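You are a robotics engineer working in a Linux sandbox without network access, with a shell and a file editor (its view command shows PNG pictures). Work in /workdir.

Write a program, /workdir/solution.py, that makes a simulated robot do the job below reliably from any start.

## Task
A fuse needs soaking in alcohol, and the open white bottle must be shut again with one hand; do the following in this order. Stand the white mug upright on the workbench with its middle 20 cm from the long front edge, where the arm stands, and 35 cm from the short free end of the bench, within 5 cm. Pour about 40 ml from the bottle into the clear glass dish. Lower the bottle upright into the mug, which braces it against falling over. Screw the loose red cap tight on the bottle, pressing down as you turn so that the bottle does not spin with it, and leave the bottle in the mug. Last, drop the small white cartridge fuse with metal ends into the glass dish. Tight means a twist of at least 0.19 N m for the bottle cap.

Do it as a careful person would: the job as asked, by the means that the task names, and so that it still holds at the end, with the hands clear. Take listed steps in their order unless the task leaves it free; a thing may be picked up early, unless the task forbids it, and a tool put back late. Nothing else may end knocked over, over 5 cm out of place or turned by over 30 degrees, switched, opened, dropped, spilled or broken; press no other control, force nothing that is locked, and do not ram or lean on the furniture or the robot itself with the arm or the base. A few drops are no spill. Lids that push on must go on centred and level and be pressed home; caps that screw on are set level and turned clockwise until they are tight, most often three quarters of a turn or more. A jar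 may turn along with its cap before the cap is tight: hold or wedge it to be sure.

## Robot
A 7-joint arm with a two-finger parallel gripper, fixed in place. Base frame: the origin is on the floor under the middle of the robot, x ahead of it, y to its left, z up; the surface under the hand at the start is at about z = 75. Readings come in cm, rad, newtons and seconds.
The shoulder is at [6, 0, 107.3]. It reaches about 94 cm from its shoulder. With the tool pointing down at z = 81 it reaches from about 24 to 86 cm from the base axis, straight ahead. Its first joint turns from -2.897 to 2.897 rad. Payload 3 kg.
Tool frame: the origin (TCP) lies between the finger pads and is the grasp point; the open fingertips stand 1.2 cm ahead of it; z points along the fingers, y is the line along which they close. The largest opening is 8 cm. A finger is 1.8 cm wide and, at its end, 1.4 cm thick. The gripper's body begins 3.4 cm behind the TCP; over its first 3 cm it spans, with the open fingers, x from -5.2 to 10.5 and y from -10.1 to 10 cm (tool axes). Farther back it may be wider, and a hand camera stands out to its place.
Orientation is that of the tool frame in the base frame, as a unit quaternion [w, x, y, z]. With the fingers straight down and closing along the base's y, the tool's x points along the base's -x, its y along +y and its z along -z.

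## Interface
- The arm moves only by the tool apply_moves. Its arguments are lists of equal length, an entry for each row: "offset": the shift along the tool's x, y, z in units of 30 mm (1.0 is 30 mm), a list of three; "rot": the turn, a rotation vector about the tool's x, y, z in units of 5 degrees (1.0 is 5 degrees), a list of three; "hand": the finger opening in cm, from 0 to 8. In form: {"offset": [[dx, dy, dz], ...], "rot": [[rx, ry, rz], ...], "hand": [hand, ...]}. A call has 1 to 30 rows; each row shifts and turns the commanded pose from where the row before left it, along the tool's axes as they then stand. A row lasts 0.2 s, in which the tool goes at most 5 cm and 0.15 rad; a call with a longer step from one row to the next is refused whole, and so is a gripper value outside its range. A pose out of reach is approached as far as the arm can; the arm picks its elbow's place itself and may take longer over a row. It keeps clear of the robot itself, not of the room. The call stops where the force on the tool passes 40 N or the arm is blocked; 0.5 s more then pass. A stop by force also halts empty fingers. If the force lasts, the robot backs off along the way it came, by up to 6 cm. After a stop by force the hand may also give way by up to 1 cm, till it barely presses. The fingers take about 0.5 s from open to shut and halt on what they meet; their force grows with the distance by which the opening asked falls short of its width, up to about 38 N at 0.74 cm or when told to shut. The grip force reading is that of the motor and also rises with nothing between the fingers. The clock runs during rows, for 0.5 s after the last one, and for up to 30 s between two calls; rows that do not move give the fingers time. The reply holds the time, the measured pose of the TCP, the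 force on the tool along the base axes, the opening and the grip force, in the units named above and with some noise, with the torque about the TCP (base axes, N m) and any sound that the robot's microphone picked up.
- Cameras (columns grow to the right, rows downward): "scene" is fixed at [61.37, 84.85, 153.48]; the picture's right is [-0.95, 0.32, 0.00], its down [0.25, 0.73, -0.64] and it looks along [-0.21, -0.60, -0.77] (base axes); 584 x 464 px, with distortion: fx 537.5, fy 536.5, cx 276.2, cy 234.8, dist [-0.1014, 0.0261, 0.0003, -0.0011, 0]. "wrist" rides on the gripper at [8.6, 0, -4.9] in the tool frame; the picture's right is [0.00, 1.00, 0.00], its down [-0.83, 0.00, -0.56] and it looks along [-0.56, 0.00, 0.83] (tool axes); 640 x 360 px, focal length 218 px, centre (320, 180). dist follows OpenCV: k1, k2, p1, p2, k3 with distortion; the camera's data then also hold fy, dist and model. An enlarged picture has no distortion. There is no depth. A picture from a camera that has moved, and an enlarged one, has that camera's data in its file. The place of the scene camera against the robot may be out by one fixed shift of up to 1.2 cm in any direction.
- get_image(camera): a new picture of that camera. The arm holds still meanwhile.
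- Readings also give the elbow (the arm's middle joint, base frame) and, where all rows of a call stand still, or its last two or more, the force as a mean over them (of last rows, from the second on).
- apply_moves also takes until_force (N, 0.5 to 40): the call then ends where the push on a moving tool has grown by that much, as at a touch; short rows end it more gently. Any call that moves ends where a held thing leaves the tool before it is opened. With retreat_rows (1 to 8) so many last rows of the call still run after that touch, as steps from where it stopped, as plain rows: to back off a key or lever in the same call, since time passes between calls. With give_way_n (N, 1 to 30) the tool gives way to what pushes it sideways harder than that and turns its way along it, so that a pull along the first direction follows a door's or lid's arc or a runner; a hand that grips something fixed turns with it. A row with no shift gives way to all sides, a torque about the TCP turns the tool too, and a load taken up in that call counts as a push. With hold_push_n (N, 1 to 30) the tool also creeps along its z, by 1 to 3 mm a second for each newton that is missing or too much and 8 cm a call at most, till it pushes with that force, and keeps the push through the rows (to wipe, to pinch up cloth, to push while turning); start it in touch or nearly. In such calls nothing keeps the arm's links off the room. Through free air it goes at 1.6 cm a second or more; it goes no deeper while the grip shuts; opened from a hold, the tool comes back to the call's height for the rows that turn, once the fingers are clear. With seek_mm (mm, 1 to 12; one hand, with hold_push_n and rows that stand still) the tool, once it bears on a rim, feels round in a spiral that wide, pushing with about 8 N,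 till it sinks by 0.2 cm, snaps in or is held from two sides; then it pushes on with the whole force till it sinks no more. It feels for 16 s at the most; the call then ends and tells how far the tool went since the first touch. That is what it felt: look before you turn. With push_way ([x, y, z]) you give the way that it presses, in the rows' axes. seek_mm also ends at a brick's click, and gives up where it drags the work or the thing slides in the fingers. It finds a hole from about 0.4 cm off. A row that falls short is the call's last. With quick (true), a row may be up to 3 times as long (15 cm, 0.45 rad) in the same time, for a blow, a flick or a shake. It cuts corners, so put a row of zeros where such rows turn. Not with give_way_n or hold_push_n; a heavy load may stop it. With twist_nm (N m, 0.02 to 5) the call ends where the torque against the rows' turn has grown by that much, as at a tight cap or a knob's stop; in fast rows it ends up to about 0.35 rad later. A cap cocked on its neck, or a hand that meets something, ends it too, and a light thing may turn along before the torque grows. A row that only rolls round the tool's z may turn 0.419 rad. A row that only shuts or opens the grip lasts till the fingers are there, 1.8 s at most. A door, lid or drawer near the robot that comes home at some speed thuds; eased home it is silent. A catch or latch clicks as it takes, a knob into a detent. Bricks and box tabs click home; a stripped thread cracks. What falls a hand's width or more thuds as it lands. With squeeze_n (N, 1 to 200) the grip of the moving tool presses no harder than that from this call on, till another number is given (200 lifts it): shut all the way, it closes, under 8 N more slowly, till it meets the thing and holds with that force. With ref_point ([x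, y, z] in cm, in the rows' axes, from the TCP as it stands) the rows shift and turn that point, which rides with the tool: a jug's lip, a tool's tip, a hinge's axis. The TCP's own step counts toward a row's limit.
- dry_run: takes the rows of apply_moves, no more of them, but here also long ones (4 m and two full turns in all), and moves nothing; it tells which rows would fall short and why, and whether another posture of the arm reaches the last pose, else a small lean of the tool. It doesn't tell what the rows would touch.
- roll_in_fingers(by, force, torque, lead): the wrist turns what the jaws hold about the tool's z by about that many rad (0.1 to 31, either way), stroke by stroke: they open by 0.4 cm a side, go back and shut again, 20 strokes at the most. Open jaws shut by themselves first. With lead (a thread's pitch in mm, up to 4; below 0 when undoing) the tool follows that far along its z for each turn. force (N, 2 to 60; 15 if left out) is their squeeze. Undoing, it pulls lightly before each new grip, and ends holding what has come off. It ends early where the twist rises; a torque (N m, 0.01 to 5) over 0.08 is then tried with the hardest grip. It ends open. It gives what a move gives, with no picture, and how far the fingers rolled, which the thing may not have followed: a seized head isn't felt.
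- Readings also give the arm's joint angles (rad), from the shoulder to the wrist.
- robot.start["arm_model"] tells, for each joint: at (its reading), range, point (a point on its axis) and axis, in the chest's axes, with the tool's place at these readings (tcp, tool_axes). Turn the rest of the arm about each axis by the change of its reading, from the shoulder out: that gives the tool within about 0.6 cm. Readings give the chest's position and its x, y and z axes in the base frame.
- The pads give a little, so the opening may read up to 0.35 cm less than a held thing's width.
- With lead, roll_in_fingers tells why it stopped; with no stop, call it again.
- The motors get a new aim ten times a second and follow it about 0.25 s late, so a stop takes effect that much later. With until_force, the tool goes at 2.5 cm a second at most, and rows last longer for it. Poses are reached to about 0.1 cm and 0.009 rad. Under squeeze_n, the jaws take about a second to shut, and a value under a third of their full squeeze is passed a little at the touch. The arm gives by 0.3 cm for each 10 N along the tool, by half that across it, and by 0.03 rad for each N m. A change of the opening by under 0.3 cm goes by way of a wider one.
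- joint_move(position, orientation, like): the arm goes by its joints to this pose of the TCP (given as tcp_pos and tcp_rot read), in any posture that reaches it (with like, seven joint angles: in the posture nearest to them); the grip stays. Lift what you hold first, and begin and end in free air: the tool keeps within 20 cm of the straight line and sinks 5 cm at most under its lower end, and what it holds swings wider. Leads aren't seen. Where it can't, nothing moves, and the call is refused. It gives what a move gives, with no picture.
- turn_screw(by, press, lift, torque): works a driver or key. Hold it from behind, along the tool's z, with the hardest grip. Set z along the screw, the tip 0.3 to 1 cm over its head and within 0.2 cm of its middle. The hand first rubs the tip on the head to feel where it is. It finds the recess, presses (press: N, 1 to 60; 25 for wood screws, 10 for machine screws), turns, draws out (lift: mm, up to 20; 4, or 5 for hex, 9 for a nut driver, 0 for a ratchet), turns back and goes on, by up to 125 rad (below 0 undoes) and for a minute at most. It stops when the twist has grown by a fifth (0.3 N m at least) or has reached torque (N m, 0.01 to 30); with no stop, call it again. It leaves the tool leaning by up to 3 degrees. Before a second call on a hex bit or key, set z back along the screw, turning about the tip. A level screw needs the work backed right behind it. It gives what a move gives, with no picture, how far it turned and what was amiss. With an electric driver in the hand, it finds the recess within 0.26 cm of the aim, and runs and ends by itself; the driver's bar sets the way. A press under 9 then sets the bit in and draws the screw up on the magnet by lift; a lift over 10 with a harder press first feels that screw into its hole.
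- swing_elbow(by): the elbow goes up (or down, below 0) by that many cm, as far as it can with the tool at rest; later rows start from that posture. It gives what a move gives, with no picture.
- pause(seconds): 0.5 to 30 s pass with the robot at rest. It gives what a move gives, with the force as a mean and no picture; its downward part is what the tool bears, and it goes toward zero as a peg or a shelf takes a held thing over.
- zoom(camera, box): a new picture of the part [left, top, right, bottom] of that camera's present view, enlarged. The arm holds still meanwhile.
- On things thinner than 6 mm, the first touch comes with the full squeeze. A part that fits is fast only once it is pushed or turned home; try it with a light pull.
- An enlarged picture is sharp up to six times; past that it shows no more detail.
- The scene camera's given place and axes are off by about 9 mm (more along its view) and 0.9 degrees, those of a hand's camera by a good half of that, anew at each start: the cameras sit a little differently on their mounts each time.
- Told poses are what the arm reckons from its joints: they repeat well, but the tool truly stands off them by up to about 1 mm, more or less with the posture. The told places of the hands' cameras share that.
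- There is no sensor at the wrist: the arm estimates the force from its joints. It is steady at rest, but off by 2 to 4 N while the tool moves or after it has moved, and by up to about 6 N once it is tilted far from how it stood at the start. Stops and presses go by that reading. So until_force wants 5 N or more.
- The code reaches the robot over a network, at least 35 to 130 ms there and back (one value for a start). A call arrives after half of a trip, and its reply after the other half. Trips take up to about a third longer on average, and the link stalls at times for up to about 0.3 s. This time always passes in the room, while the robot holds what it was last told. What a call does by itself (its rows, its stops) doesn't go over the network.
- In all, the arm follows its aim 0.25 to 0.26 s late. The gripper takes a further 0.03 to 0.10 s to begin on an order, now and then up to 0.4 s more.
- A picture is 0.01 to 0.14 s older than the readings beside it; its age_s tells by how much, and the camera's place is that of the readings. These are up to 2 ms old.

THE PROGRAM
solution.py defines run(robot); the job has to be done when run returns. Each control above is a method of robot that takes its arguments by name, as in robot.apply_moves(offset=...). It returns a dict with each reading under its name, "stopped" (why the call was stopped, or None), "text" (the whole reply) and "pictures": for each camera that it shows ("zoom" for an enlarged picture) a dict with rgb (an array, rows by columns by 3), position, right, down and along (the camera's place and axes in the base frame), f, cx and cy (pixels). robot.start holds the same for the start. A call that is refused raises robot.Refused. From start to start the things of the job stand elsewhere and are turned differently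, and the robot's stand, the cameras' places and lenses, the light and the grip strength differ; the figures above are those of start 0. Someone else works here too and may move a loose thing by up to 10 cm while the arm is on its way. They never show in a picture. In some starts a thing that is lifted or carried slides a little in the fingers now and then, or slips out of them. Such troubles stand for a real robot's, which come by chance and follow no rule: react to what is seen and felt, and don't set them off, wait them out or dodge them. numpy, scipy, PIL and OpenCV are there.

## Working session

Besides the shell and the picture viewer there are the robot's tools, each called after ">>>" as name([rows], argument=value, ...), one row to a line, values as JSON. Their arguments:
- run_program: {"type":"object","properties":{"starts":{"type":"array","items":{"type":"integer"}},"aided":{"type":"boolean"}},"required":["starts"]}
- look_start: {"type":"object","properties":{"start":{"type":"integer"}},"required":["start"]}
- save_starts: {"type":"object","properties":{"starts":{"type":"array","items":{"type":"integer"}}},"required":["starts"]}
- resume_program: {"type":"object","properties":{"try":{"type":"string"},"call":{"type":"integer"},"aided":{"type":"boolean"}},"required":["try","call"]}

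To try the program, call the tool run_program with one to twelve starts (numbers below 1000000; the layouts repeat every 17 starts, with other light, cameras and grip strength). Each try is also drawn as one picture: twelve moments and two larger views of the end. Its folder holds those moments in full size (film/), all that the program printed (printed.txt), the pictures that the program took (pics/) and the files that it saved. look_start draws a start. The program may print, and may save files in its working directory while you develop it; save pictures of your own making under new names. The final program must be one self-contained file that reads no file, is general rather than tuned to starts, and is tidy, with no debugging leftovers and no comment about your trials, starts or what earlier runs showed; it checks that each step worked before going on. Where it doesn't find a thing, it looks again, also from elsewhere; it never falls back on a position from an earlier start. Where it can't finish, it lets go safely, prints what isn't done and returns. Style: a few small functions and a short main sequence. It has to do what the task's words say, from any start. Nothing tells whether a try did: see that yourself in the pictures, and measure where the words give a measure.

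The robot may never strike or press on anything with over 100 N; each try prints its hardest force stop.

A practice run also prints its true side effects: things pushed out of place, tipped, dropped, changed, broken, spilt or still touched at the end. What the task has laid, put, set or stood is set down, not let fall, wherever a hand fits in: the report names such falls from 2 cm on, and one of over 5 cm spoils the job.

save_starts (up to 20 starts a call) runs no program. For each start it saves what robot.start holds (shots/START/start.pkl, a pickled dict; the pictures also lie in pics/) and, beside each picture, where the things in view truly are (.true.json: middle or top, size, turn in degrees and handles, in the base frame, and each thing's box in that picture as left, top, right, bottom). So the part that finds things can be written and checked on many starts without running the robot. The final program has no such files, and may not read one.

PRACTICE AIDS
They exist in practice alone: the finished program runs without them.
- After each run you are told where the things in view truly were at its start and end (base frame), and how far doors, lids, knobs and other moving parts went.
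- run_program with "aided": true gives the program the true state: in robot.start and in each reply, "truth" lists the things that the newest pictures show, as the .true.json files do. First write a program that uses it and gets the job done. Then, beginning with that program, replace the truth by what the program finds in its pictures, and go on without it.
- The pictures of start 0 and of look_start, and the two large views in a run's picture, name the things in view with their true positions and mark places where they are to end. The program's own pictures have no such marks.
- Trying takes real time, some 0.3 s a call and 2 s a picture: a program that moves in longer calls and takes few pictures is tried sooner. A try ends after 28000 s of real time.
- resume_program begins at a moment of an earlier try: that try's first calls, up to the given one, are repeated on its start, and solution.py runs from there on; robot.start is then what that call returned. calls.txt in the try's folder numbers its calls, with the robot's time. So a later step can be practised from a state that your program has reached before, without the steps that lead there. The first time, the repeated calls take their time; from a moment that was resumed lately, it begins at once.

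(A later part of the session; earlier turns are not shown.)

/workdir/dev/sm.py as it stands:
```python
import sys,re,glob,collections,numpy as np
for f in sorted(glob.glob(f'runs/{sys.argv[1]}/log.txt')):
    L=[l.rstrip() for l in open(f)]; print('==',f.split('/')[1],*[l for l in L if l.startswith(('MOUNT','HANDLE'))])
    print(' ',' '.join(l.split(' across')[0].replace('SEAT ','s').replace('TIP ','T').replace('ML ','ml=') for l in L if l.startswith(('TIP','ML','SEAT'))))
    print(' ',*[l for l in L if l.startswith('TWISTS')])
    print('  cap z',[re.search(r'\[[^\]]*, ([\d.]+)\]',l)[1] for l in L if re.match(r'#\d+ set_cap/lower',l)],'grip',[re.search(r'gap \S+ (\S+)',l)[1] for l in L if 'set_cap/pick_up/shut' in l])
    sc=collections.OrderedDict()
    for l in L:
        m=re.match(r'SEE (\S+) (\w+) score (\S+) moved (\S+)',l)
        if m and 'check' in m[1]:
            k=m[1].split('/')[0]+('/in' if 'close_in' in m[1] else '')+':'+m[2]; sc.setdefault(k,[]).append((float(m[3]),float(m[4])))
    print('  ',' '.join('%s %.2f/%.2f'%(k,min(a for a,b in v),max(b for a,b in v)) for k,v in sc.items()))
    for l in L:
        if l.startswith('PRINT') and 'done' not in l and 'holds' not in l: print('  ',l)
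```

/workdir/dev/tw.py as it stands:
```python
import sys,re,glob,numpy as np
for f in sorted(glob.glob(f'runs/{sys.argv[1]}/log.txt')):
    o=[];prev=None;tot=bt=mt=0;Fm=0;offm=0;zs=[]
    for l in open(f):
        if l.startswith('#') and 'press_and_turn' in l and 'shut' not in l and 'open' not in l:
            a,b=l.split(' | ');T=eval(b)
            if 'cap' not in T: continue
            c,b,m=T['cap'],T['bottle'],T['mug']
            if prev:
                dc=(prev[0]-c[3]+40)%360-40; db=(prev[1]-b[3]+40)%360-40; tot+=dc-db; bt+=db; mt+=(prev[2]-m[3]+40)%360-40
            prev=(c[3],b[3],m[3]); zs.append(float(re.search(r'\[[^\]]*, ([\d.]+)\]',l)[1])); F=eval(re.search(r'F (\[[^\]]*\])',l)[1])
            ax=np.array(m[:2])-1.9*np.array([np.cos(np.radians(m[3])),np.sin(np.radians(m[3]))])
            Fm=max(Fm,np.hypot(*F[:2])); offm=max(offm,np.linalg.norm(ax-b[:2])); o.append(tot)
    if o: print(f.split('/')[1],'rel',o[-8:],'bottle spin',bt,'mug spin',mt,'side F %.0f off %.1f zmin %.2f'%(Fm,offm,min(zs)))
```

```bash
cd /workdir; python3 dev/sm.py '021*' | sed -E 's/ T[0-9.]+ T=/ T/g'; python3 dev/tw.py '021*'
```

```text
== 021_start12 MOUNT [ 0.    0.17 -0.85  0.47  1.   -0.25] 1.1s HANDLE 316 -47.0
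  s-0.32,-0.2 s-0.34,-0.1 ml=0.0 s-0.33,-0.2 T72.9 ml=0.0 s-0.24,-0.0 T77.9 ml=10.6 s-0.23,0.0 T81.9 ml=34.5 s-0.25,-0.0 T82.7 ml=38.9
  TWISTS 0 5 11 7 5 10 -7 -3 -3 -5 TWISTS 16 18 20 20 20
  cap z ['88.2'] grip ['34.9']
   place_mug:mug 1.52/0.20 place_mug/in:mug 1.14/0.09 pour/in:bottle 1.27/0.09 pour:dish 1.68/0.11 lower_bottle/in:bottle 1.22/0.06 lower_bottle:mug 1.51/0.12 set_cap/in:cap 1.53/0.08 set_cap:bottle 1.29/0.01 tighten_cap/in:cap 1.51/0.07 drop_fuse/in:fuse 1.78/0.20 drop_fuse:dish 1.78/0.01 drop_fuse:fuse 1.35/0.12
== 021_start14 MOUNT [-0.39  0.03  0.61  0.34  0.07  0.14] 1.1s HANDLE 296 -66.0
  s-0.21,-0.0 s-0.25,-0.1 ml=0.0 s-0.28,-0.1 T72.7 ml=0.0 s-0.25,-0.0 T77.5 ml=9.7 s-0.18,-0.1 T81.4 ml=29.2 s-0.28,-0.1 T83.0 ml=40.6
  TWISTS 22 15 23 17 22 10 31 17 26 3 TWISTS 39 28 16 53 26
  cap z ['88.18'] grip ['30.1']
   place_mug:mug 1.49/0.11 place_mug/in:mug 1.03/0.34 pour/in:bottle 1.27/0.15 pour:dish 1.72/0.21 lower_bottle/in:bottle 1.26/0.13 lower_bottle:mug 1.50/0.21 set_cap/in:cap 1.53/0.20 set_cap:bottle 1.28/0.15 tighten_cap/in:cap 1.52/0.19 drop_fuse/in:fuse 1.80/0.36 drop_fuse:dish 1.76/0.17 drop_fuse:fuse 1.49/0.80
== 021_start16 MOUNT [-0.05 -0.58  0.49  0.06 -0.39 -0.48] 1.4s HANDLE 280 -78.0
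  s-0.28,-0.0 s-0.32,0.2 ml=0.0 s-0.33,-0.0 T72.8 ml=0.0 s-0.36,-0.1 T77.9 ml=10.6 s-0.37,0.1 T81.5 ml=30.0 s-0.40,-0.0 T83.6 ml=38.0
  TWISTS 7 14 4 7 9 4 19 12 16 9 TWISTS 21 32 28 41 23
  cap z ['88.49'] grip ['38.3']
   place_mug:mug 1.45/0.54 place_mug/in:mug 1.06/0.10 pour/in:bottle 1.24/0.23 pour:dish 1.74/0.18 lower_bottle/in:bottle 1.25/0.09 lower_bottle:mug 1.53/0.05 set_cap/in:cap 1.52/0.13 set_cap:bottle 1.28/0.04 tighten_cap/in:cap 1.50/0.08 drop_fuse/in:fuse 1.66/0.15 drop_fuse:dish 1.70/0.08 drop_fuse:fuse 1.29/0.36
   PRINT pour: the bottle slipped out of the fingers
   PRINT lower_bottle: the bottle slipped out of the fingers
== 021_start3 MOUNT [ 0.4   0.32  0.85  0.24 -0.28 -0.26] 1.1s HANDLE 316 -44.0
  s-0.36,-0.2 s-0.28,-0.1 ml=0.0 s-0.29,-0.1 T73.1 ml=0.0 s-0.25,-0.0 T77.8 ml=7.1 s-0.29,-0.1 T82.5 ml=33.6 s-0.25,-0.0 T83.3 ml=39.8
  TWISTS 7 -6 -5 12 6 2 -2 22 6 -11 TWISTS 10 12 13 16 27
  cap z ['88.07'] grip ['24.9']
   place_mug:mug 1.52/0.22 place_mug/in:mug 1.01/0.16 pour/in:bottle 1.28/0.04 pour:dish 1.71/0.06 lower_bottle/in:bottle 1.27/0.03 lower_bottle:mug 1.54/0.06 set_cap/in:cap 1.53/0.09 set_cap:bottle 1.28/0.02 tighten_cap/in:cap 1.52/0.08 drop_fuse/in:fuse 1.57/0.18 drop_fuse:dish 1.75/0.08 drop_fuse:fuse 1.21/0.33
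== 021_start6 MOUNT [-0.06  0.39 -0.51 -0.61 -0.04  0.44] 1.2s HANDLE 96 93.0
  s-0.40,-0.0 s-0.41,-0.2 ml=0.0 s-0.39,-0.1 T72.9 ml=0.0 s-0.41,-0.0 T77.6 ml=9.7 s-0.47,-0.2 T81.5 ml=30.0 s-0.39,-0.2 T83.5 ml=42.4
  TWISTS -2 -7 22 -8 -7 -20 -40 -12 -1 3 TWISTS 25 35 23 27 45
  cap z ['88.04'] grip ['25.2']
   place_mug:mug 1.51/0.04 place_mug/in:mug 1.07/0.15 pour/in:bottle 1.26/0.09 pour:dish 1.42/0.08 lower_bottle/in:bottle 1.26/0.05 lower_bottle:mug 1.51/0.05 set_cap/in:cap 1.52/0.06 set_cap:bottle 1.27/0.02 tighten_cap/in:cap 1.52/0.05
   PRINT drop_fuse: the arm did not get there: out of reach
   PRINT drop_fuse: the arm did not get there: out of reach
   PRINT drop_fuse: the arm did not get there: out of reach
   PRINT drop_fuse: the arm did not get there: out of reach
   PRINT drop_fuse: the arm did not get there: out of reach
   PRINT drop_fuse: the arm did not get there: out of reach
   PRINT drop_fuse: the arm did not get there: out of reach
   PRINT drop_fuse: the arm did not get there: out of reach
== 021_start7 MOUNT [-0.08  0.31  0.07  0.51 -0.2  -0.22] 1.2s HANDLE 280 -79.0 HANDLE 280 -77.0
  
 
  cap z [] grip []
   place_mug:mug 1.48/0.26 place_mug/in:mug 1.14/0.18
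   PRINT place_mug: the mug met something on its way down
   PRINT pour: the bottle is not to be seen
   PRINT pour: the bottle is not to be seen
   PRINT pour: the bottle is not to be seen
   PRINT pour: the bottle is not to be seen
   PRINT pour: the bottle is not to be seen
   PRINT pour: the bottle is not to be seen
   PRINT pour: the bottle is not to be seen
   PRINT pour: the bottle is not to be seen
== 021_start9 MOUNT [-0.46  0.07  0.07 -0.08  0.01 -0.45] 1.2s HANDLE 136 131.0 HANDLE 132 130.0
  s-0.32,-0.0 s-0.30,-0.1 ml=0.0 s-0.32,-0.2 T72.7 ml=0.0 s-0.32,0.0 T77.4 ml=8.8 s-0.31,0.0 T81.4 ml=29.2 s-0.37,-0.1 T83.4 ml=44.2
  TWISTS 2 -5 -9 -1 1 -8 -4 -9 -11 -5 TWISTS -5 -1 28 6 5
  cap z ['88.11'] grip ['23.5']
   place_mug:mug 1.44/0.47 place_mug/in:mug 0.00/1.95 pour/in:bottle 1.27/0.15 pour:dish 1.83/0.11 lower_bottle/in:bottle 1.27/0.05 lower_bottle:mug 1.52/0.09 set_cap/in:cap 1.53/0.05 set_cap:bottle 1.29/0.00 tighten_cap/in:cap 1.52/0.07 drop_fuse/in:fuse 1.75/0.16 drop_fuse:dish 1.79/0.06 drop_fuse:fuse 1.25/0.71
   PRINT place_mug: the mug has been moved
021_start12 rel [199.0, 255.0, 256.0, 259.0, 261.0, 262.0, 263.0, 263.0] bottle spin 23.0 mug spin 2.0 side F 3 off 0.2 zmin 87.54
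021_start14 rel [198.0, 255.0, 258.0, 260.0, 261.0, 262.0, 262.0, 262.0] bottle spin 26.0 mug spin 2.0 side F 5 off 0.3 zmin 87.57
021_start16 rel [199.0, 255.0, 258.0, 260.0, 262.0, 263.0, 263.0, 264.0] bottle spin 25.0 mug spin 1.0 side F 3 off 0.3 zmin 87.44
021_start3 rel [197.0, 254.0, 257.0, 260.0, 260.0, 261.0, 262.0, 262.0] bottle spin 26.0 mug spin 1.0 side F 3 off 0.2 zmin 87.55
021_start6 rel [197.0, 254.0, 257.0, 259.0, 261.0, 261.0, 262.0, 262.0] bottle spin 26.0 mug spin 2.0 side F 4 off 0.6 zmin 87.49
021_start9 rel [197.0, 253.0, 256.0, 258.0, 260.0, 261.0, 262.0, 262.0] bottle spin 24.0 mug spin 1.0 side F 3 off 0.3 zmin 87.55
```

```bash
cd /workdir; ls; ls dev; cat dev/p2_do.py
```

```text
dev
pics
runs
sheet.py
shots
solution.py
start0
arm2.py
base.py
build.sh
cal.py
capl.py
collect.py
data.py
det.py
feas.py
final.py
kin.py
lev.py
lev2.py
lev3.py
lg.py
lib.py
log.py
mont.py
mounts.pkl
ov.py
p1_see.py
p2_do.py
show.py
slide.py
sm.py
sol_014.py
sol_016.py
sol_021.py
sw.py
t1.py
t2.py
t3.py
t4.py
t5.py
tw.py
util.py
vis.py
wrap.py


# ---------------------------------------------------------------- the arm

def facing(yaw, lean=0.0):
    """The tool's axes with the camera looking toward yaw and the fingers leant back from straight down."""
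    return Rotation.from_euler('ZY', [yaw, np.pi + lean]).as_matrix()


def wrist_yaw(point, yaw):
    """The same yaw, counted within the turn that the wrist has at that point."""
    return bearing(point) + 0.8 + wrap(yaw - bearing(point) - 0.8)


def spare_reach(point, axes):
    wrist = point - 20.7 * axes[:, 2] - (6, 0, 107.3)
    return 71 - np.hypot(wrist @ axes[:, 2], np.linalg.norm(np.cross(wrist, axes[:, 2])) - 8.8)


def block(*spans):
    return np.stack(np.meshgrid(*(np.linspace(low, high, int((high - low) / 1.5) + 2) for low, high in spans)),
                    -1).reshape(-1, 3)


def hand_points(opening):
    """Points that fill the gripper, its camera and the wrist, in the tool frame."""
    finger = block((-1, 1), (opening / 2, opening / 2 + 2), (-3.4, 1.2))
    return np.vstack([block((-3.2, 3.2), (-10.3, 10.3), (-10, -3.4)), block((-5.2, 11), (-2.8, 2.8), (-10, -3.4)),
                      block((-5, 5), (-5, 5), (-26, -10)), finger, finger * (1, -1, 1)])


class Arm:
    """Moves the tool and keeps track of its pose and of what it holds."""

    def __init__(self, robot):
        self.robot, self.opening, self.last_opening = robot, 8.0, 8.0
        self.load, self.load_points, self.held_width, self.taken_at = None, None, 0.0, None
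        self.note(robot.start)

    def note(self, reply):
        self.pos = np.array(reply['tcp_pos'], float)
        self.height = self.pos[2] - BENCH
        self.axes = Rotation.from_quat(np.roll(reply['tcp_rot'], -1)).as_matrix()
        self.yaw = wrist_yaw(self.pos, bearing(self.axes[:, 1]) - np.pi / 2)
        self.lean = np.arctan2(-self.axes[:, 2] @ unit(self.yaw), -self.axes[2, 2])
        self.gap, self.twist = reply['finger_gap'], reply['wrist_torque'][2]
        if self.gap < self.held_width - 0.25:
            load, self.load, self.held_width = self.load, None, 0.0
            raise Setback(f'the {load} slipped out of the fingers')
        return reply.get('stopped')

    def rows(self, shifts, turns, **options):
        """Runs rows given in cm and rad along the tool's axes; tells why they stopped, if they did."""
        return self.note(self.robot.apply_moves(offset=(np.array(shifts) / 3).tolist(),
                                                rot=(np.degrees(turns) / 5).tolist(),
                                                hand=[self.opening] * len(shifts), **options))

    def roll(self, angle, count, **options):
        return self.rows(np.zeros((count, 3)), [(0, 0, angle / count)] * count, **options)

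    def follow(self, poses, **options):
        for first in range(0, len(poses), 30):
            legs = list(itertools.pairwise([(self.pos, self.axes)] + poses[first:first + 30]))
            stopped = self.rows([axes.T @ (to - start) for (start, axes), (to, _) in legs],
                                [Rotation.from_matrix(axes.T @ to).as_rotvec() for (_, axes), (_, to) in legs],
                                **options)
            if stopped:
                return stopped
        return None

    def line(self, point, yaw=None, lean=None, step=2.5):
        """The poses of a straight way from here to the point."""
        turn = 0 if yaw is None else wrist_yaw(point, yaw) - self.yaw
        tip = 0 if lean is None else lean - self.lean
        count = int(max(np.linalg.norm(point - self.pos) / step, np.hypot(turn, tip) / 0.13)) + 1
        return [(self.pos + part * (point - self.pos), facing(self.yaw + part * turn, self.lean + part * tip))
                for part in np.arange(1, count + 1) / count]

    def move(self, point, yaw=None, lean=None, step=2.5, **options):
        stopped = self.follow(self.line(point, yaw, lean, step), **options)
        if stopped or np.linalg.norm(self.pos - point) > 0.8:
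            raise Setback(f'the arm did not get there: {stopped or "out of reach"}')

    def travel(self, point, yaw, lean=0.0):
        """Goes high over the bench to a pose, with the elbow up."""
        if self.height < 22:
            self.follow(self.line(at(self.pos, 23)))
        posture = [bearing(point), 0.4, 0, 1.8, 0, 1.0, bearing(point) - wrist_yaw(point, yaw)]
        turn = np.roll(Rotation.from_matrix(facing(yaw, lean)).as_quat(), 1)
        try:
            self.note(self.robot.joint_move(position=point.tolist(), orientation=turn.tolist(), like=posture))
        except self.robot.Refused:
            self.move(point, yaw, lean)

    def shut(self, width, squeeze=200):
        self.opening = 0.0
        self.roll(0, 1, squeeze_n=squeeze)
        if abs(self.gap - width) > 0.35:
            raise Setback(f'the fingers shut to {self.gap} cm instead of {width}')

    def open(self):
        self.opening, self.load, self.held_width = self.last_opening, None, 0.0
        self.roll(0, 1)

    def lower(self, height, slack=1.8):
        """Goes down till the load is borne; tells whether that is at most slack above the given height."""
        for _ in range(2):
            self.follow(self.line(at(self.pos, height - 0.8), step=0.35), until_force=6)
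            if self.height < height + slack:
                return True
        return False


# ---------------------------------------------------------------- the things on the bench

class Scene:
    """The bench, and the things on it as they were last seen."""

    def __init__(self, arm):
        self.arm, self.mount, self.bench, self.goal = arm, np.zeros(6), None, None
        self.spots, self.lift, self.handle = {}, dict.fromkeys(RADIUS, 0.0), None
        self.onsets = []  # the tilts at which, by each helping, the full bottle began to run

    def picture(self):
        return self.arm.robot.get_image(camera='wrist')['pictures']['wrist']

    def view(self):
        return View(self.picture(), self.mount)

    def close_up(self, view, name, spot):
        centre = at(spot, LOOKS[name][1] + self.lift[name])
        size = np.array(view.rgb.shape[1::-1])
        share = 2 * (RADIUS[name] + 2.5) * view.focal / ((centre - view.eye) @ view.axes[:, 2]) / size[1]
        half = size / 2 * np.clip(share, 1 / 6, 1)
        middle = np.clip(view.pixels(centre), half, size - half)
        box = np.r_[middle - half, middle + half].tolist()
        return View(self.arm.robot.zoom(camera='wrist', box=box)['pictures']['zoom'], self.mount)

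    def look_down(self, place):
        """Takes the camera high over a place and returns its picture."""
        beyond = max(np.hypot(*place[:2]) - 66, 0)
        self.arm.travel(at(place - beyond * unit(bearing(place)), 34), bearing(place), 0.17 - beyond / 60)
        return self.picture()

    def pick_out(self, view, name):
        """Tries where the thing last stood, then the likeliest places in the view, each in a close-up."""
        lift = self.lift[name]
        guesses = sightings(view, name, at(self.arm.pos, 0), 35, lift, lambda p: abs(self.bench.depth(p) - 20) < 21)
        known = [self.spots[name]] if name in self.spots else []
        for guess in itertools.chain(known, (spot for spot, score in itertools.islice(guesses, 3) if score > 0.3)):
            if view.shows(at(guess, HEIGHT[name] + lift)):
                close = self.close_up(view, name, guess)
                spot, score = sighting(close, name, guess, 1.5, lift)
                if score >= 1:
                    self.spots[name] = spot
                    return close
        return None

    def find(self, wanted, *others):
        """Finds a thing and, as far as they show, others; returns the close-up of the first."""
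        found, names = {}, (wanted, *others)
        places = [(name, self.spots[name]) for name in names if name in self.spots]
        places += [(None, self.bench.point(along, 14)) for along in (0, 28, -25, 50, -48)]
        for name, place in places:
            if name not in found:
                view = View(self.look_down(place), self.mount)
                found.update({each: close for each in names
                              if each not in found and (close := self.pick_out(view, each))})
            if len(found) == len(names):
                break
        if wanted not in found:
            raise Setback(f'the {wanted} is not to be seen')
        return found[wanted]

    def check(self, view, name, within, least):
        """Where the view shows the thing, provided that it still stands as it did."""
        spot, score = sighting(view, name, self.spots[name], 2, self.lift[name])
        if score < least or apart(spot, self.spots[name]) > within:
            raise Setback(f'the {name} has been moved')
        return spot

    def drums(self, name):
        """Upright cylinders (foot, radius, height) that hold the thing."""
        drums = [(self.spots[name] + self.lift[name] * UP, RADIUS[name], HEIGHT[name])]
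        if name == 'mug' and self.handle is not None:
            drums.append((self.spots[name] + 5.7 * unit(self.handle), 2.0, 8.7))
        return drums

    def points(self, name):
        return np.vstack([foot + radius * unit(np.arange(12) * np.pi / 6) + up * UP
                          for foot, radius, height in self.drums(name) for up in np.linspace(0, height, 4)])

    def gap(self, points, *skip):
        """How far the points keep from the other things and from the gear at the back of the bench."""
        gaps = [np.maximum(apart(points, foot) - radius, points[..., 2] - foot[2] - height)
                for name in self.spots if name not in skip for foot, radius, height in self.drums(name)]
        return np.min(gaps + [np.maximum(44 - self.bench.depth(points), points[..., 2] - BENCH - 22)])

    def room(self, poses, opening, *skip):
        """The least clearance and spare reach of the hand over the poses, counted up to 2 cm."""
        hand = hand_points(opening)
        return min(2, *(min(self.gap(point + hand @ axes.T, *skip), spare_reach(point, axes)) for point, axes in poses))


# ---------------------------------------------------------------- handling

def close_in(arm, scene, name, hold, yaw, lean, opening):
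    """Brings the open fingers round a thing, looking again and again in case it is moved meanwhile."""
    back = -facing(yaw, lean)[:, 2]
    arm.opening = arm.last_opening = opening
    above = at(scene.spots[name] + hold + 7 * back, 23)
    arm.travel(above, yaw)
    arm.move(above, yaw, lean)
    for distance in (7, 4, 2, 0):
        arm.move(scene.spots[name] + hold + distance * back, yaw, lean, step=1.0, until_force=9)
        if distance == 7:
            scene.spots[name] = scene.check(scene.close_up(scene.view(), name, scene.spots[name]), name, 1.5, 0.9)
        elif distance:
            scene.check(scene.view(), name, 0.7, 0.6)


def pick_up(arm, scene, name, hold, yaw, opening, width, lean=0.0, squeeze=200):
    """Takes hold of a thing with the TCP at hold from its foot."""
    close_in(arm, scene, name, hold, yaw, lean, opening)
    arm.shut(width, squeeze)
    arm.load, arm.held_width, arm.taken_at = name, arm.gap, (arm.pos, yaw, lean)
    arm.load_points = (scene.points(name) - arm.pos) @ arm.axes


def carry(arm, scene, to, yaw=None, lean=None, least=0.0):
    """Takes the load across to above a point, no higher than the things on the way call for."""
    body = np.vstack([hand_points(arm.gap), arm.load_points])
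    swept = np.vstack([at(point, 0) + body @ axes.T for point, axes in arm.line(to, yaw, lean)])
    heights = max(arm.taken_at[0][2] - BENCH + 2.5, arm.height, least) + np.arange(14)
    height = next((height for height in heights if scene.gap(swept + height * UP, arm.load) > 1.3), heights[-1])
    arm.move(at(arm.pos, height), step=1.5)
    arm.move(at(to, height), yaw, lean, step=2.0)


def back_off(arm):
    arm.open()
    arm.follow(arm.line(arm.pos - 7 * arm.axes[:, 2]))


def put_down(arm, scene, spot, height):
    """Lowers the load until it stands at the spot, with the TCP at about that height, and lets go."""
    if not arm.lower(height):
        raise Setback(f'the {arm.load} met something on its way down')
    scene.spots[arm.load] = at(spot, 0)
    back_off(arm)


def let_go(arm, scene):
    """Puts whatever is still held back where it was taken, and takes the hand clear."""
    if arm.load:
        point, yaw, lean = arm.taken_at
        with contextlib.suppress(Setback):
            carry(arm, scene, point, yaw, lean)
        with contextlib.suppress(Setback):
            arm.lower(point[2] - BENCH)
    back_off(arm)


def top_yaw(scene, name, height, opening, yaws):
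    """The roomiest of the yaws for taking a thing from above."""
    point = at(scene.spots[name], height)
    return max(yaws, key=lambda yaw: scene.room([(point, facing(yaw))], opening, name)
               - 0.3 * abs(wrap(yaw - bearing(point) - 0.4)))


def take_by_neck(arm, scene):
    yaw = top_yaw(scene, 'bottle', 11.5, 5, bearing(scene.spots['bottle']) + np.arange(-1.2, 1.9, 0.3))
    pick_up(arm, scene, 'bottle', 11.5 * UP, yaw, opening=5, width=2.55)


# ---------------------------------------------------------------- the steps

def survey(arm, scene):
    """Sets the camera right and finds the bench, the mug's goal and the things."""
    pictures = [arm.robot.start['pictures']['wrist']]
    for turn in (0.4, 1.2, -0.4, -1.2):
        pictures.append(scene.look_down(50 * unit(turn)))
        with contextlib.suppress(Setback):
            bench = Bench([View(picture, scene.mount) for picture in pictures])
            break
    else:
        raise Setback('the bench is not in sight')
    for along, depth, height, turn in ((-36, 2, 36, 0), (36, 2, 36, 0), (12, 12, 24, -1.0), (8, 12, 24, 1.9)):
        arm.travel(at(bench.point(along, depth), height), bearing(bench.inward) + turn, 0.17)
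        pictures.append(scene.picture())
    scene.mount = calibrate(pictures)
    scene.bench = Bench([View(picture, scene.mount) for picture in pictures])
    end = scene.bench.free_end()
    scene.goal = scene.bench.point(end - 35 * np.sign(end), 20)
    scene.find(*RADIUS)


def place_mug(arm, scene):
    """Pinches the mug's rim, away from the handle, and stands the mug at its goal."""
    scene.find('mug')
    mug = scene.spots['mug']
    if apart(mug, scene.goal) < 3:
        return
    arm.travel(at(mug + 6 * unit(bearing(mug) + 1.9), 25), bearing(mug) + 1.9, 0.4)
    close = scene.close_up(scene.view(), 'mug', mug)
    scene.check(close, 'mug', 0.7, 1)
    scene.handle = handle_direction(close, mug)
    middle = scene.goal - unit(scene.handle)
    goal = max((middle + far * unit(angle) for far in (0, 1, 2) for angle in np.arange(8) * np.pi / 4),
               key=lambda goal: min(scene.gap(scene.points('mug') + goal - mug, 'mug'), 2) - 0.4 * apart(goal, middle))

    def merit(pinch):
        side, yaw = pinch
        poses = [(at(spot + 3.65 * unit(side), height), facing(yaw)) for spot in (mug, goal) for height in (7.8, 23)]
        return (scene.room(poses, 3.5, 'mug') - 6 * max(0, np.cos(side - scene.handle) - 0.3)
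                - 0.4 * abs(wrap(yaw - bearing(mug) - 0.6)))

    side, yaw = max(((side, side + quarter) for side in np.arange(24) * np.pi / 12
                     for quarter in (-np.pi / 2, np.pi / 2)), key=merit)
    pick_up(arm, scene, 'mug', 3.65 * unit(side) + 7.8 * UP, yaw, opening=3.5, width=0.55)
    carry(arm, scene, goal + 3.65 * unit(side))
    put_down(arm, scene, goal, 7.8)
    scene.check(scene.view(), 'mug', 1.0, 1)


def roomiest_heading(scene, point, poses, opening, *skip):
    """The room and the heading, across the arm's reach, for the poses that a heading calls for."""
    def room(across):
        return scene.room(poses(bearing(point) - across), opening, *skip)

    across = max(np.radians(np.arange(50, 101, 5)), key=lambda across: room(across) - abs(across - 1.25))
    return room(across), bearing(point) - across


def side_approach(scene, bottle):
    def poses(heading):
        axes = facing(heading + np.pi, SIDE_LEAN)
        return [(at(bottle, SIDE_HEIGHT) - distance * axes[:, 2], axes) for distance in (0, 3.5, 7)]

    return roomiest_heading(scene, bottle, poses, 8, 'bottle')


def take_from_side(arm, scene):
    """Takes the bottle round its body, after shifting it by the neck if it stands too tight for that."""
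    bottle = scene.spots['bottle']
    if side_approach(scene, bottle)[0] < 1:
        spots = (bottle + far * unit(angle) for far in range(4, 33, 4) for angle in np.arange(16) * np.pi / 8)
        free = next((spot for spot in spots if 8 < scene.bench.depth(spot) < 26 and scene.gap(spot, 'bottle') > 5.5
                     and side_approach(scene, spot)[0] > 1.7), None)
        if free is None:
            raise Setback('there is no room to take the bottle from the side')
        take_by_neck(arm, scene)
        carry(arm, scene, free)
        put_down(arm, scene, free, 11.5)
    heading = side_approach(scene, scene.spots['bottle'])[1]
    pick_up(arm, scene, 'bottle', SIDE_HEIGHT * UP - 0.3 * unit(heading), heading + np.pi, 8, 5.5, SIDE_LEAN)


def pouring_pose(dish, heading, tilt):
    """The tool's pose that holds the bottle so far tilted, clear of the dish and at last with its lip over it."""
    axes = facing(heading + np.pi, SIDE_LEAN - tilt)
    lip = at(dish - (0.8 + 14 * max(0, 0.75 - tilt)) * unit(heading),
             max(2.6 + 11.8 * np.cos(tilt), 4.6 + 3.8 * np.cos(tilt)) + 1.6 * np.sin(tilt))
    return lip - axes @ facing(np.pi, SIDE_LEAN).T @ (1.5, 0, HEIGHT['bottle'] - SIDE_HEIGHT), axes


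def held_mouth(arm, view):
    """Where the mouth of the upright bottle in the hand is, by its place and size in the view."""
    lifts = np.arange(-0.4, arm.height - SIDE_HEIGHT + 0.7, 0.2)
    spots, scores = zip(*(sighting(view, 'bottle', arm.pos, 1.6, lift) for lift in lifts))
    return at(spots[np.argmax(scores)], HEIGHT['bottle'] + lifts[np.argmax(scores)])


def check_seat(arm, view, seat):
    """Makes sure that the mouth is still at its seat in the tool frame."""
    mouth = held_mouth(arm, view)
    if np.linalg.norm(mouth - arm.pos - arm.axes @ seat) > 0.55:
        if mouth[2] < BENCH + HEIGHT['bottle'] + 0.5:
            arm.load = None  # it stands on the bench again
        raise Setback('the bottle slid in the fingers')


def tip(arm, scene, heading, tilt):
    """Tilts the bottle over the dish, lets it run and rights it again; returns the tilt that it had."""
    def sweep(to, step):
        start = SIDE_LEAN - arm.lean
        tilts = np.linspace(start, to, int(abs(to - start) / np.radians(step)) + 2)[1:]
        return arm.follow([pouring_pose(scene.spots['dish'], heading, each) for each in tilts])

    try:
        if sweep(np.radians(58), 4):
            raise Setback('the bottle met something')
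        scene.check(scene.view(), 'dish', 0.8, 0.7)
        sweep(tilt - 0.04, 1.5)
        sweep(tilt, 0.5)
        arm.note(arm.robot.pause(seconds=4))
        return SIDE_LEAN - arm.lean
    finally:
        sweep(0, 3.5)


def fill(arm, scene, heading, seat):
    """Pours in helpings no larger than what is missing, and reads the level in the dish after each."""
    tilt = before = None
    for _ in range(14):
        view = scene.view()
        close = scene.close_up(view, 'dish', scene.spots['dish'])
        scene.spots['dish'] = scene.check(close, 'dish', 1.5, 0.6)
        poured = millilitres(close, scene.spots['dish'])
        if poured >= 36.5:
            return poured
        check_seat(arm, view, seat)
        if tilt is None:
            tilt = min(scene.onsets, default=np.radians(72)) + poured / ML_PER_RAD - np.radians(4)
        elif poured > before + 3:
            scene.onsets.append(tilt - poured / ML_PER_RAD)
        missing, before = (32 if poured < 22 else 40) - poured, poured
        tilt = tip(arm, scene, heading, tilt + np.clip(missing / ML_PER_RAD, np.radians(1), np.radians(5)))
    raise Setback('the dish does not fill')


def pour(arm, scene):
    """Takes the bottle beside the dish, pours and stands it back."""
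    scene.find('bottle', 'dish', 'mug', 'cap')
    take_from_side(arm, scene)
    seat, dish = (held_mouth(arm, scene.view()) - arm.pos) @ arm.axes, scene.spots['dish']
    _, heading = roomiest_heading(scene, dish, lambda way: [pouring_pose(dish, way, tilt) for tilt in (0, 0.7, 1.5)],
                                  5.5, 'bottle')
    beside = pouring_pose(dish, heading, 0)[0]
    carry(arm, scene, beside, heading + np.pi, SIDE_LEAN)
    view = scene.view()
    check_seat(arm, view, seat)
    scene.check(view, 'dish', 1.5, 0.6)
    arm.move(beside, until_force=9)
    print(f'The dish holds about {fill(arm, scene, heading, seat):.0f} ml.')
    let_go(arm, scene)


def lower_bottle(arm, scene):
    """Takes the bottle by its neck and lowers it into the mug."""
    place_mug(arm, scene)
    scene.find('bottle')
    if apart(scene.spots['bottle'], scene.spots['mug']) > 1.5:
        take_by_neck(arm, scene)
        yaw = bearing(scene.spots['mug']) + 1.6
        carry(arm, scene, scene.spots['mug'] + 6.5 * unit(yaw), yaw, least=11.5 + HEIGHT['mug'] + 2.2)
        mug = scene.spots['mug'] = scene.check(scene.view(), 'mug', 1.5, 0.9)
        arm.move(at(mug, arm.height), step=0.8, until_force=9)
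        put_down(arm, scene, mug, 11.5 + MUG_FLOOR)
    scene.lift['bottle'] = MUG_FLOOR


def set_cap(arm, scene):
    """Sets the cap level on the bottle's neck, feeling round for it if it lands on the rim."""
    scene.find('bottle')
    scene.find('cap', 'dish')
    yaw = top_yaw(scene, 'cap', CAP_GRIP, 5.2, bearing(scene.spots['cap']) + np.arange(-1.5, 3.2, 0.26))
    pick_up(arm, scene, 'cap', CAP_GRIP * UP, yaw, opening=5.2, width=3.25)
    ahead = (scene.spots['cap'] - arm.pos) @ unit(arm.yaw)
    carry(arm, scene, scene.spots['bottle'], bearing(scene.spots['bottle']) + 0.4, least=CAP_ON + CAP_GRIP + 7)
    mouth = scene.check(scene.close_up(scene.view(), 'bottle', scene.spots['bottle']), 'bottle', 1.5, 1)
    for aside, turn in [(0, 0)] + list(itertools.product((0.18, 0.36), (0, 3, 1, 4, 2, 5))):
        aim = mouth - ahead * unit(arm.yaw) + aside * unit(arm.yaw + turn * np.pi / 3)
        arm.move(at(aim, CAP_ON + CAP_GRIP + 1.9))
        if arm.lower(CAP_ON + CAP_GRIP, 0.65):
            scene.spots['cap'], scene.lift['cap'] = mouth, CAP_ON
            back_off(arm)
            return
    raise Setback('the cap does not go over the neck')


def press_and_turn(arm, push, strokes, enough=np.inf):
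    """Turns the cap clockwise under a push, until the twist is enough; returns the twist after each stroke."""
    twists, floor, sag = [], arm.height - 0.9, SAG_PER_N * push * unit(bearing(arm.pos))
    arm.shut(3.25)
    try:
        arm.rows([-sag @ arm.axes / 8] * 8, np.zeros((8, 3)), hold_push_n=push)
        for stroke in np.radians(strokes):
            if arm.roll(stroke, int(stroke / 0.06) + 2, hold_push_n=push) or arm.height < floor:
                raise Setback('the fingers lost their hold on the cap')
            twists.append(arm.twist)
            if len(twists) > 4 and np.mean(twists[-4:]) > enough:
                arm.roll(0.25, 8, hold_push_n=push)
                break
    finally:
        arm.rows([sag @ arm.axes / 6] * 6, np.zeros((6, 3)), hold_push_n=2)
        arm.open()
    return twists


def tighten_cap(arm, scene):
    """Runs the cap down its thread, then turns it on under a hard push until the twist has risen."""
    scene.find('cap')
    yaw = bearing(scene.spots['cap']) + 2.4
    close_in(arm, scene, 'cap', (CAP_ON + CAP_GRIP) * UP, yaw, 0.0, 5.2)
    enough = np.median(press_and_turn(arm, 15, [20] * 10)) + 0.1
    for strokes in ([58] + [4] * 12, [8] * 20, [8] * 20):
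        arm.move(at(arm.pos, CAP_ON + CAP_GRIP - 0.25), yaw)
        if np.mean(press_and_turn(arm, 30, strokes, enough)[-4:]) > enough:
            back_off(arm)
            return
    raise Setback('the cap does not get tight')


def drop_fuse(arm, scene):
    """Takes the fuse across its length and lets it go low over the dish."""
    close = scene.find('fuse', 'dish')
    if apart(scene.spots['fuse'], scene.spots['dish']) > DISH_BORE:
        along = fuse_direction(close, scene.spots['fuse'])
        yaw = top_yaw(scene, 'fuse', 1.35, 2.4, (along, along + np.pi))
        pick_up(arm, scene, 'fuse', 1.35 * UP, yaw, opening=2.4, width=0.58, squeeze=15)
        carry(arm, scene, scene.spots['dish'], least=10)
        dish = scene.check(scene.view(), 'dish', 1.5, 0.7)
        arm.move(at(dish, 3.2), step=1.0, until_force=9)
        scene.spots['fuse'] = dish
        back_off(arm)
        scene.check(scene.close_up(scene.view(), 'fuse', dish), 'fuse', 2, 0.8)


def attempt(step, arm, scene):
    for _ in range(8):
        try:
            step(arm, scene)
            return True
        except (Setback, arm.robot.Refused) as trouble:
            print(f'{step.__name__}: {trouble}')
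            let_go(arm, scene)
    return False


def run(robot):
    arm = Arm(robot)
    scene = Scene(arm)
    steps = [survey, place_mug, pour, lower_bottle, set_cap, tighten_cap, drop_fuse]
    while steps and attempt(steps[0], arm, scene):
        steps.pop(0)
    arm.follow(arm.line(at(arm.pos, max(arm.height, 25))))
    print('Not done: ' + ', '.join(step.__name__ for step in steps) if steps else 'All done.')
```

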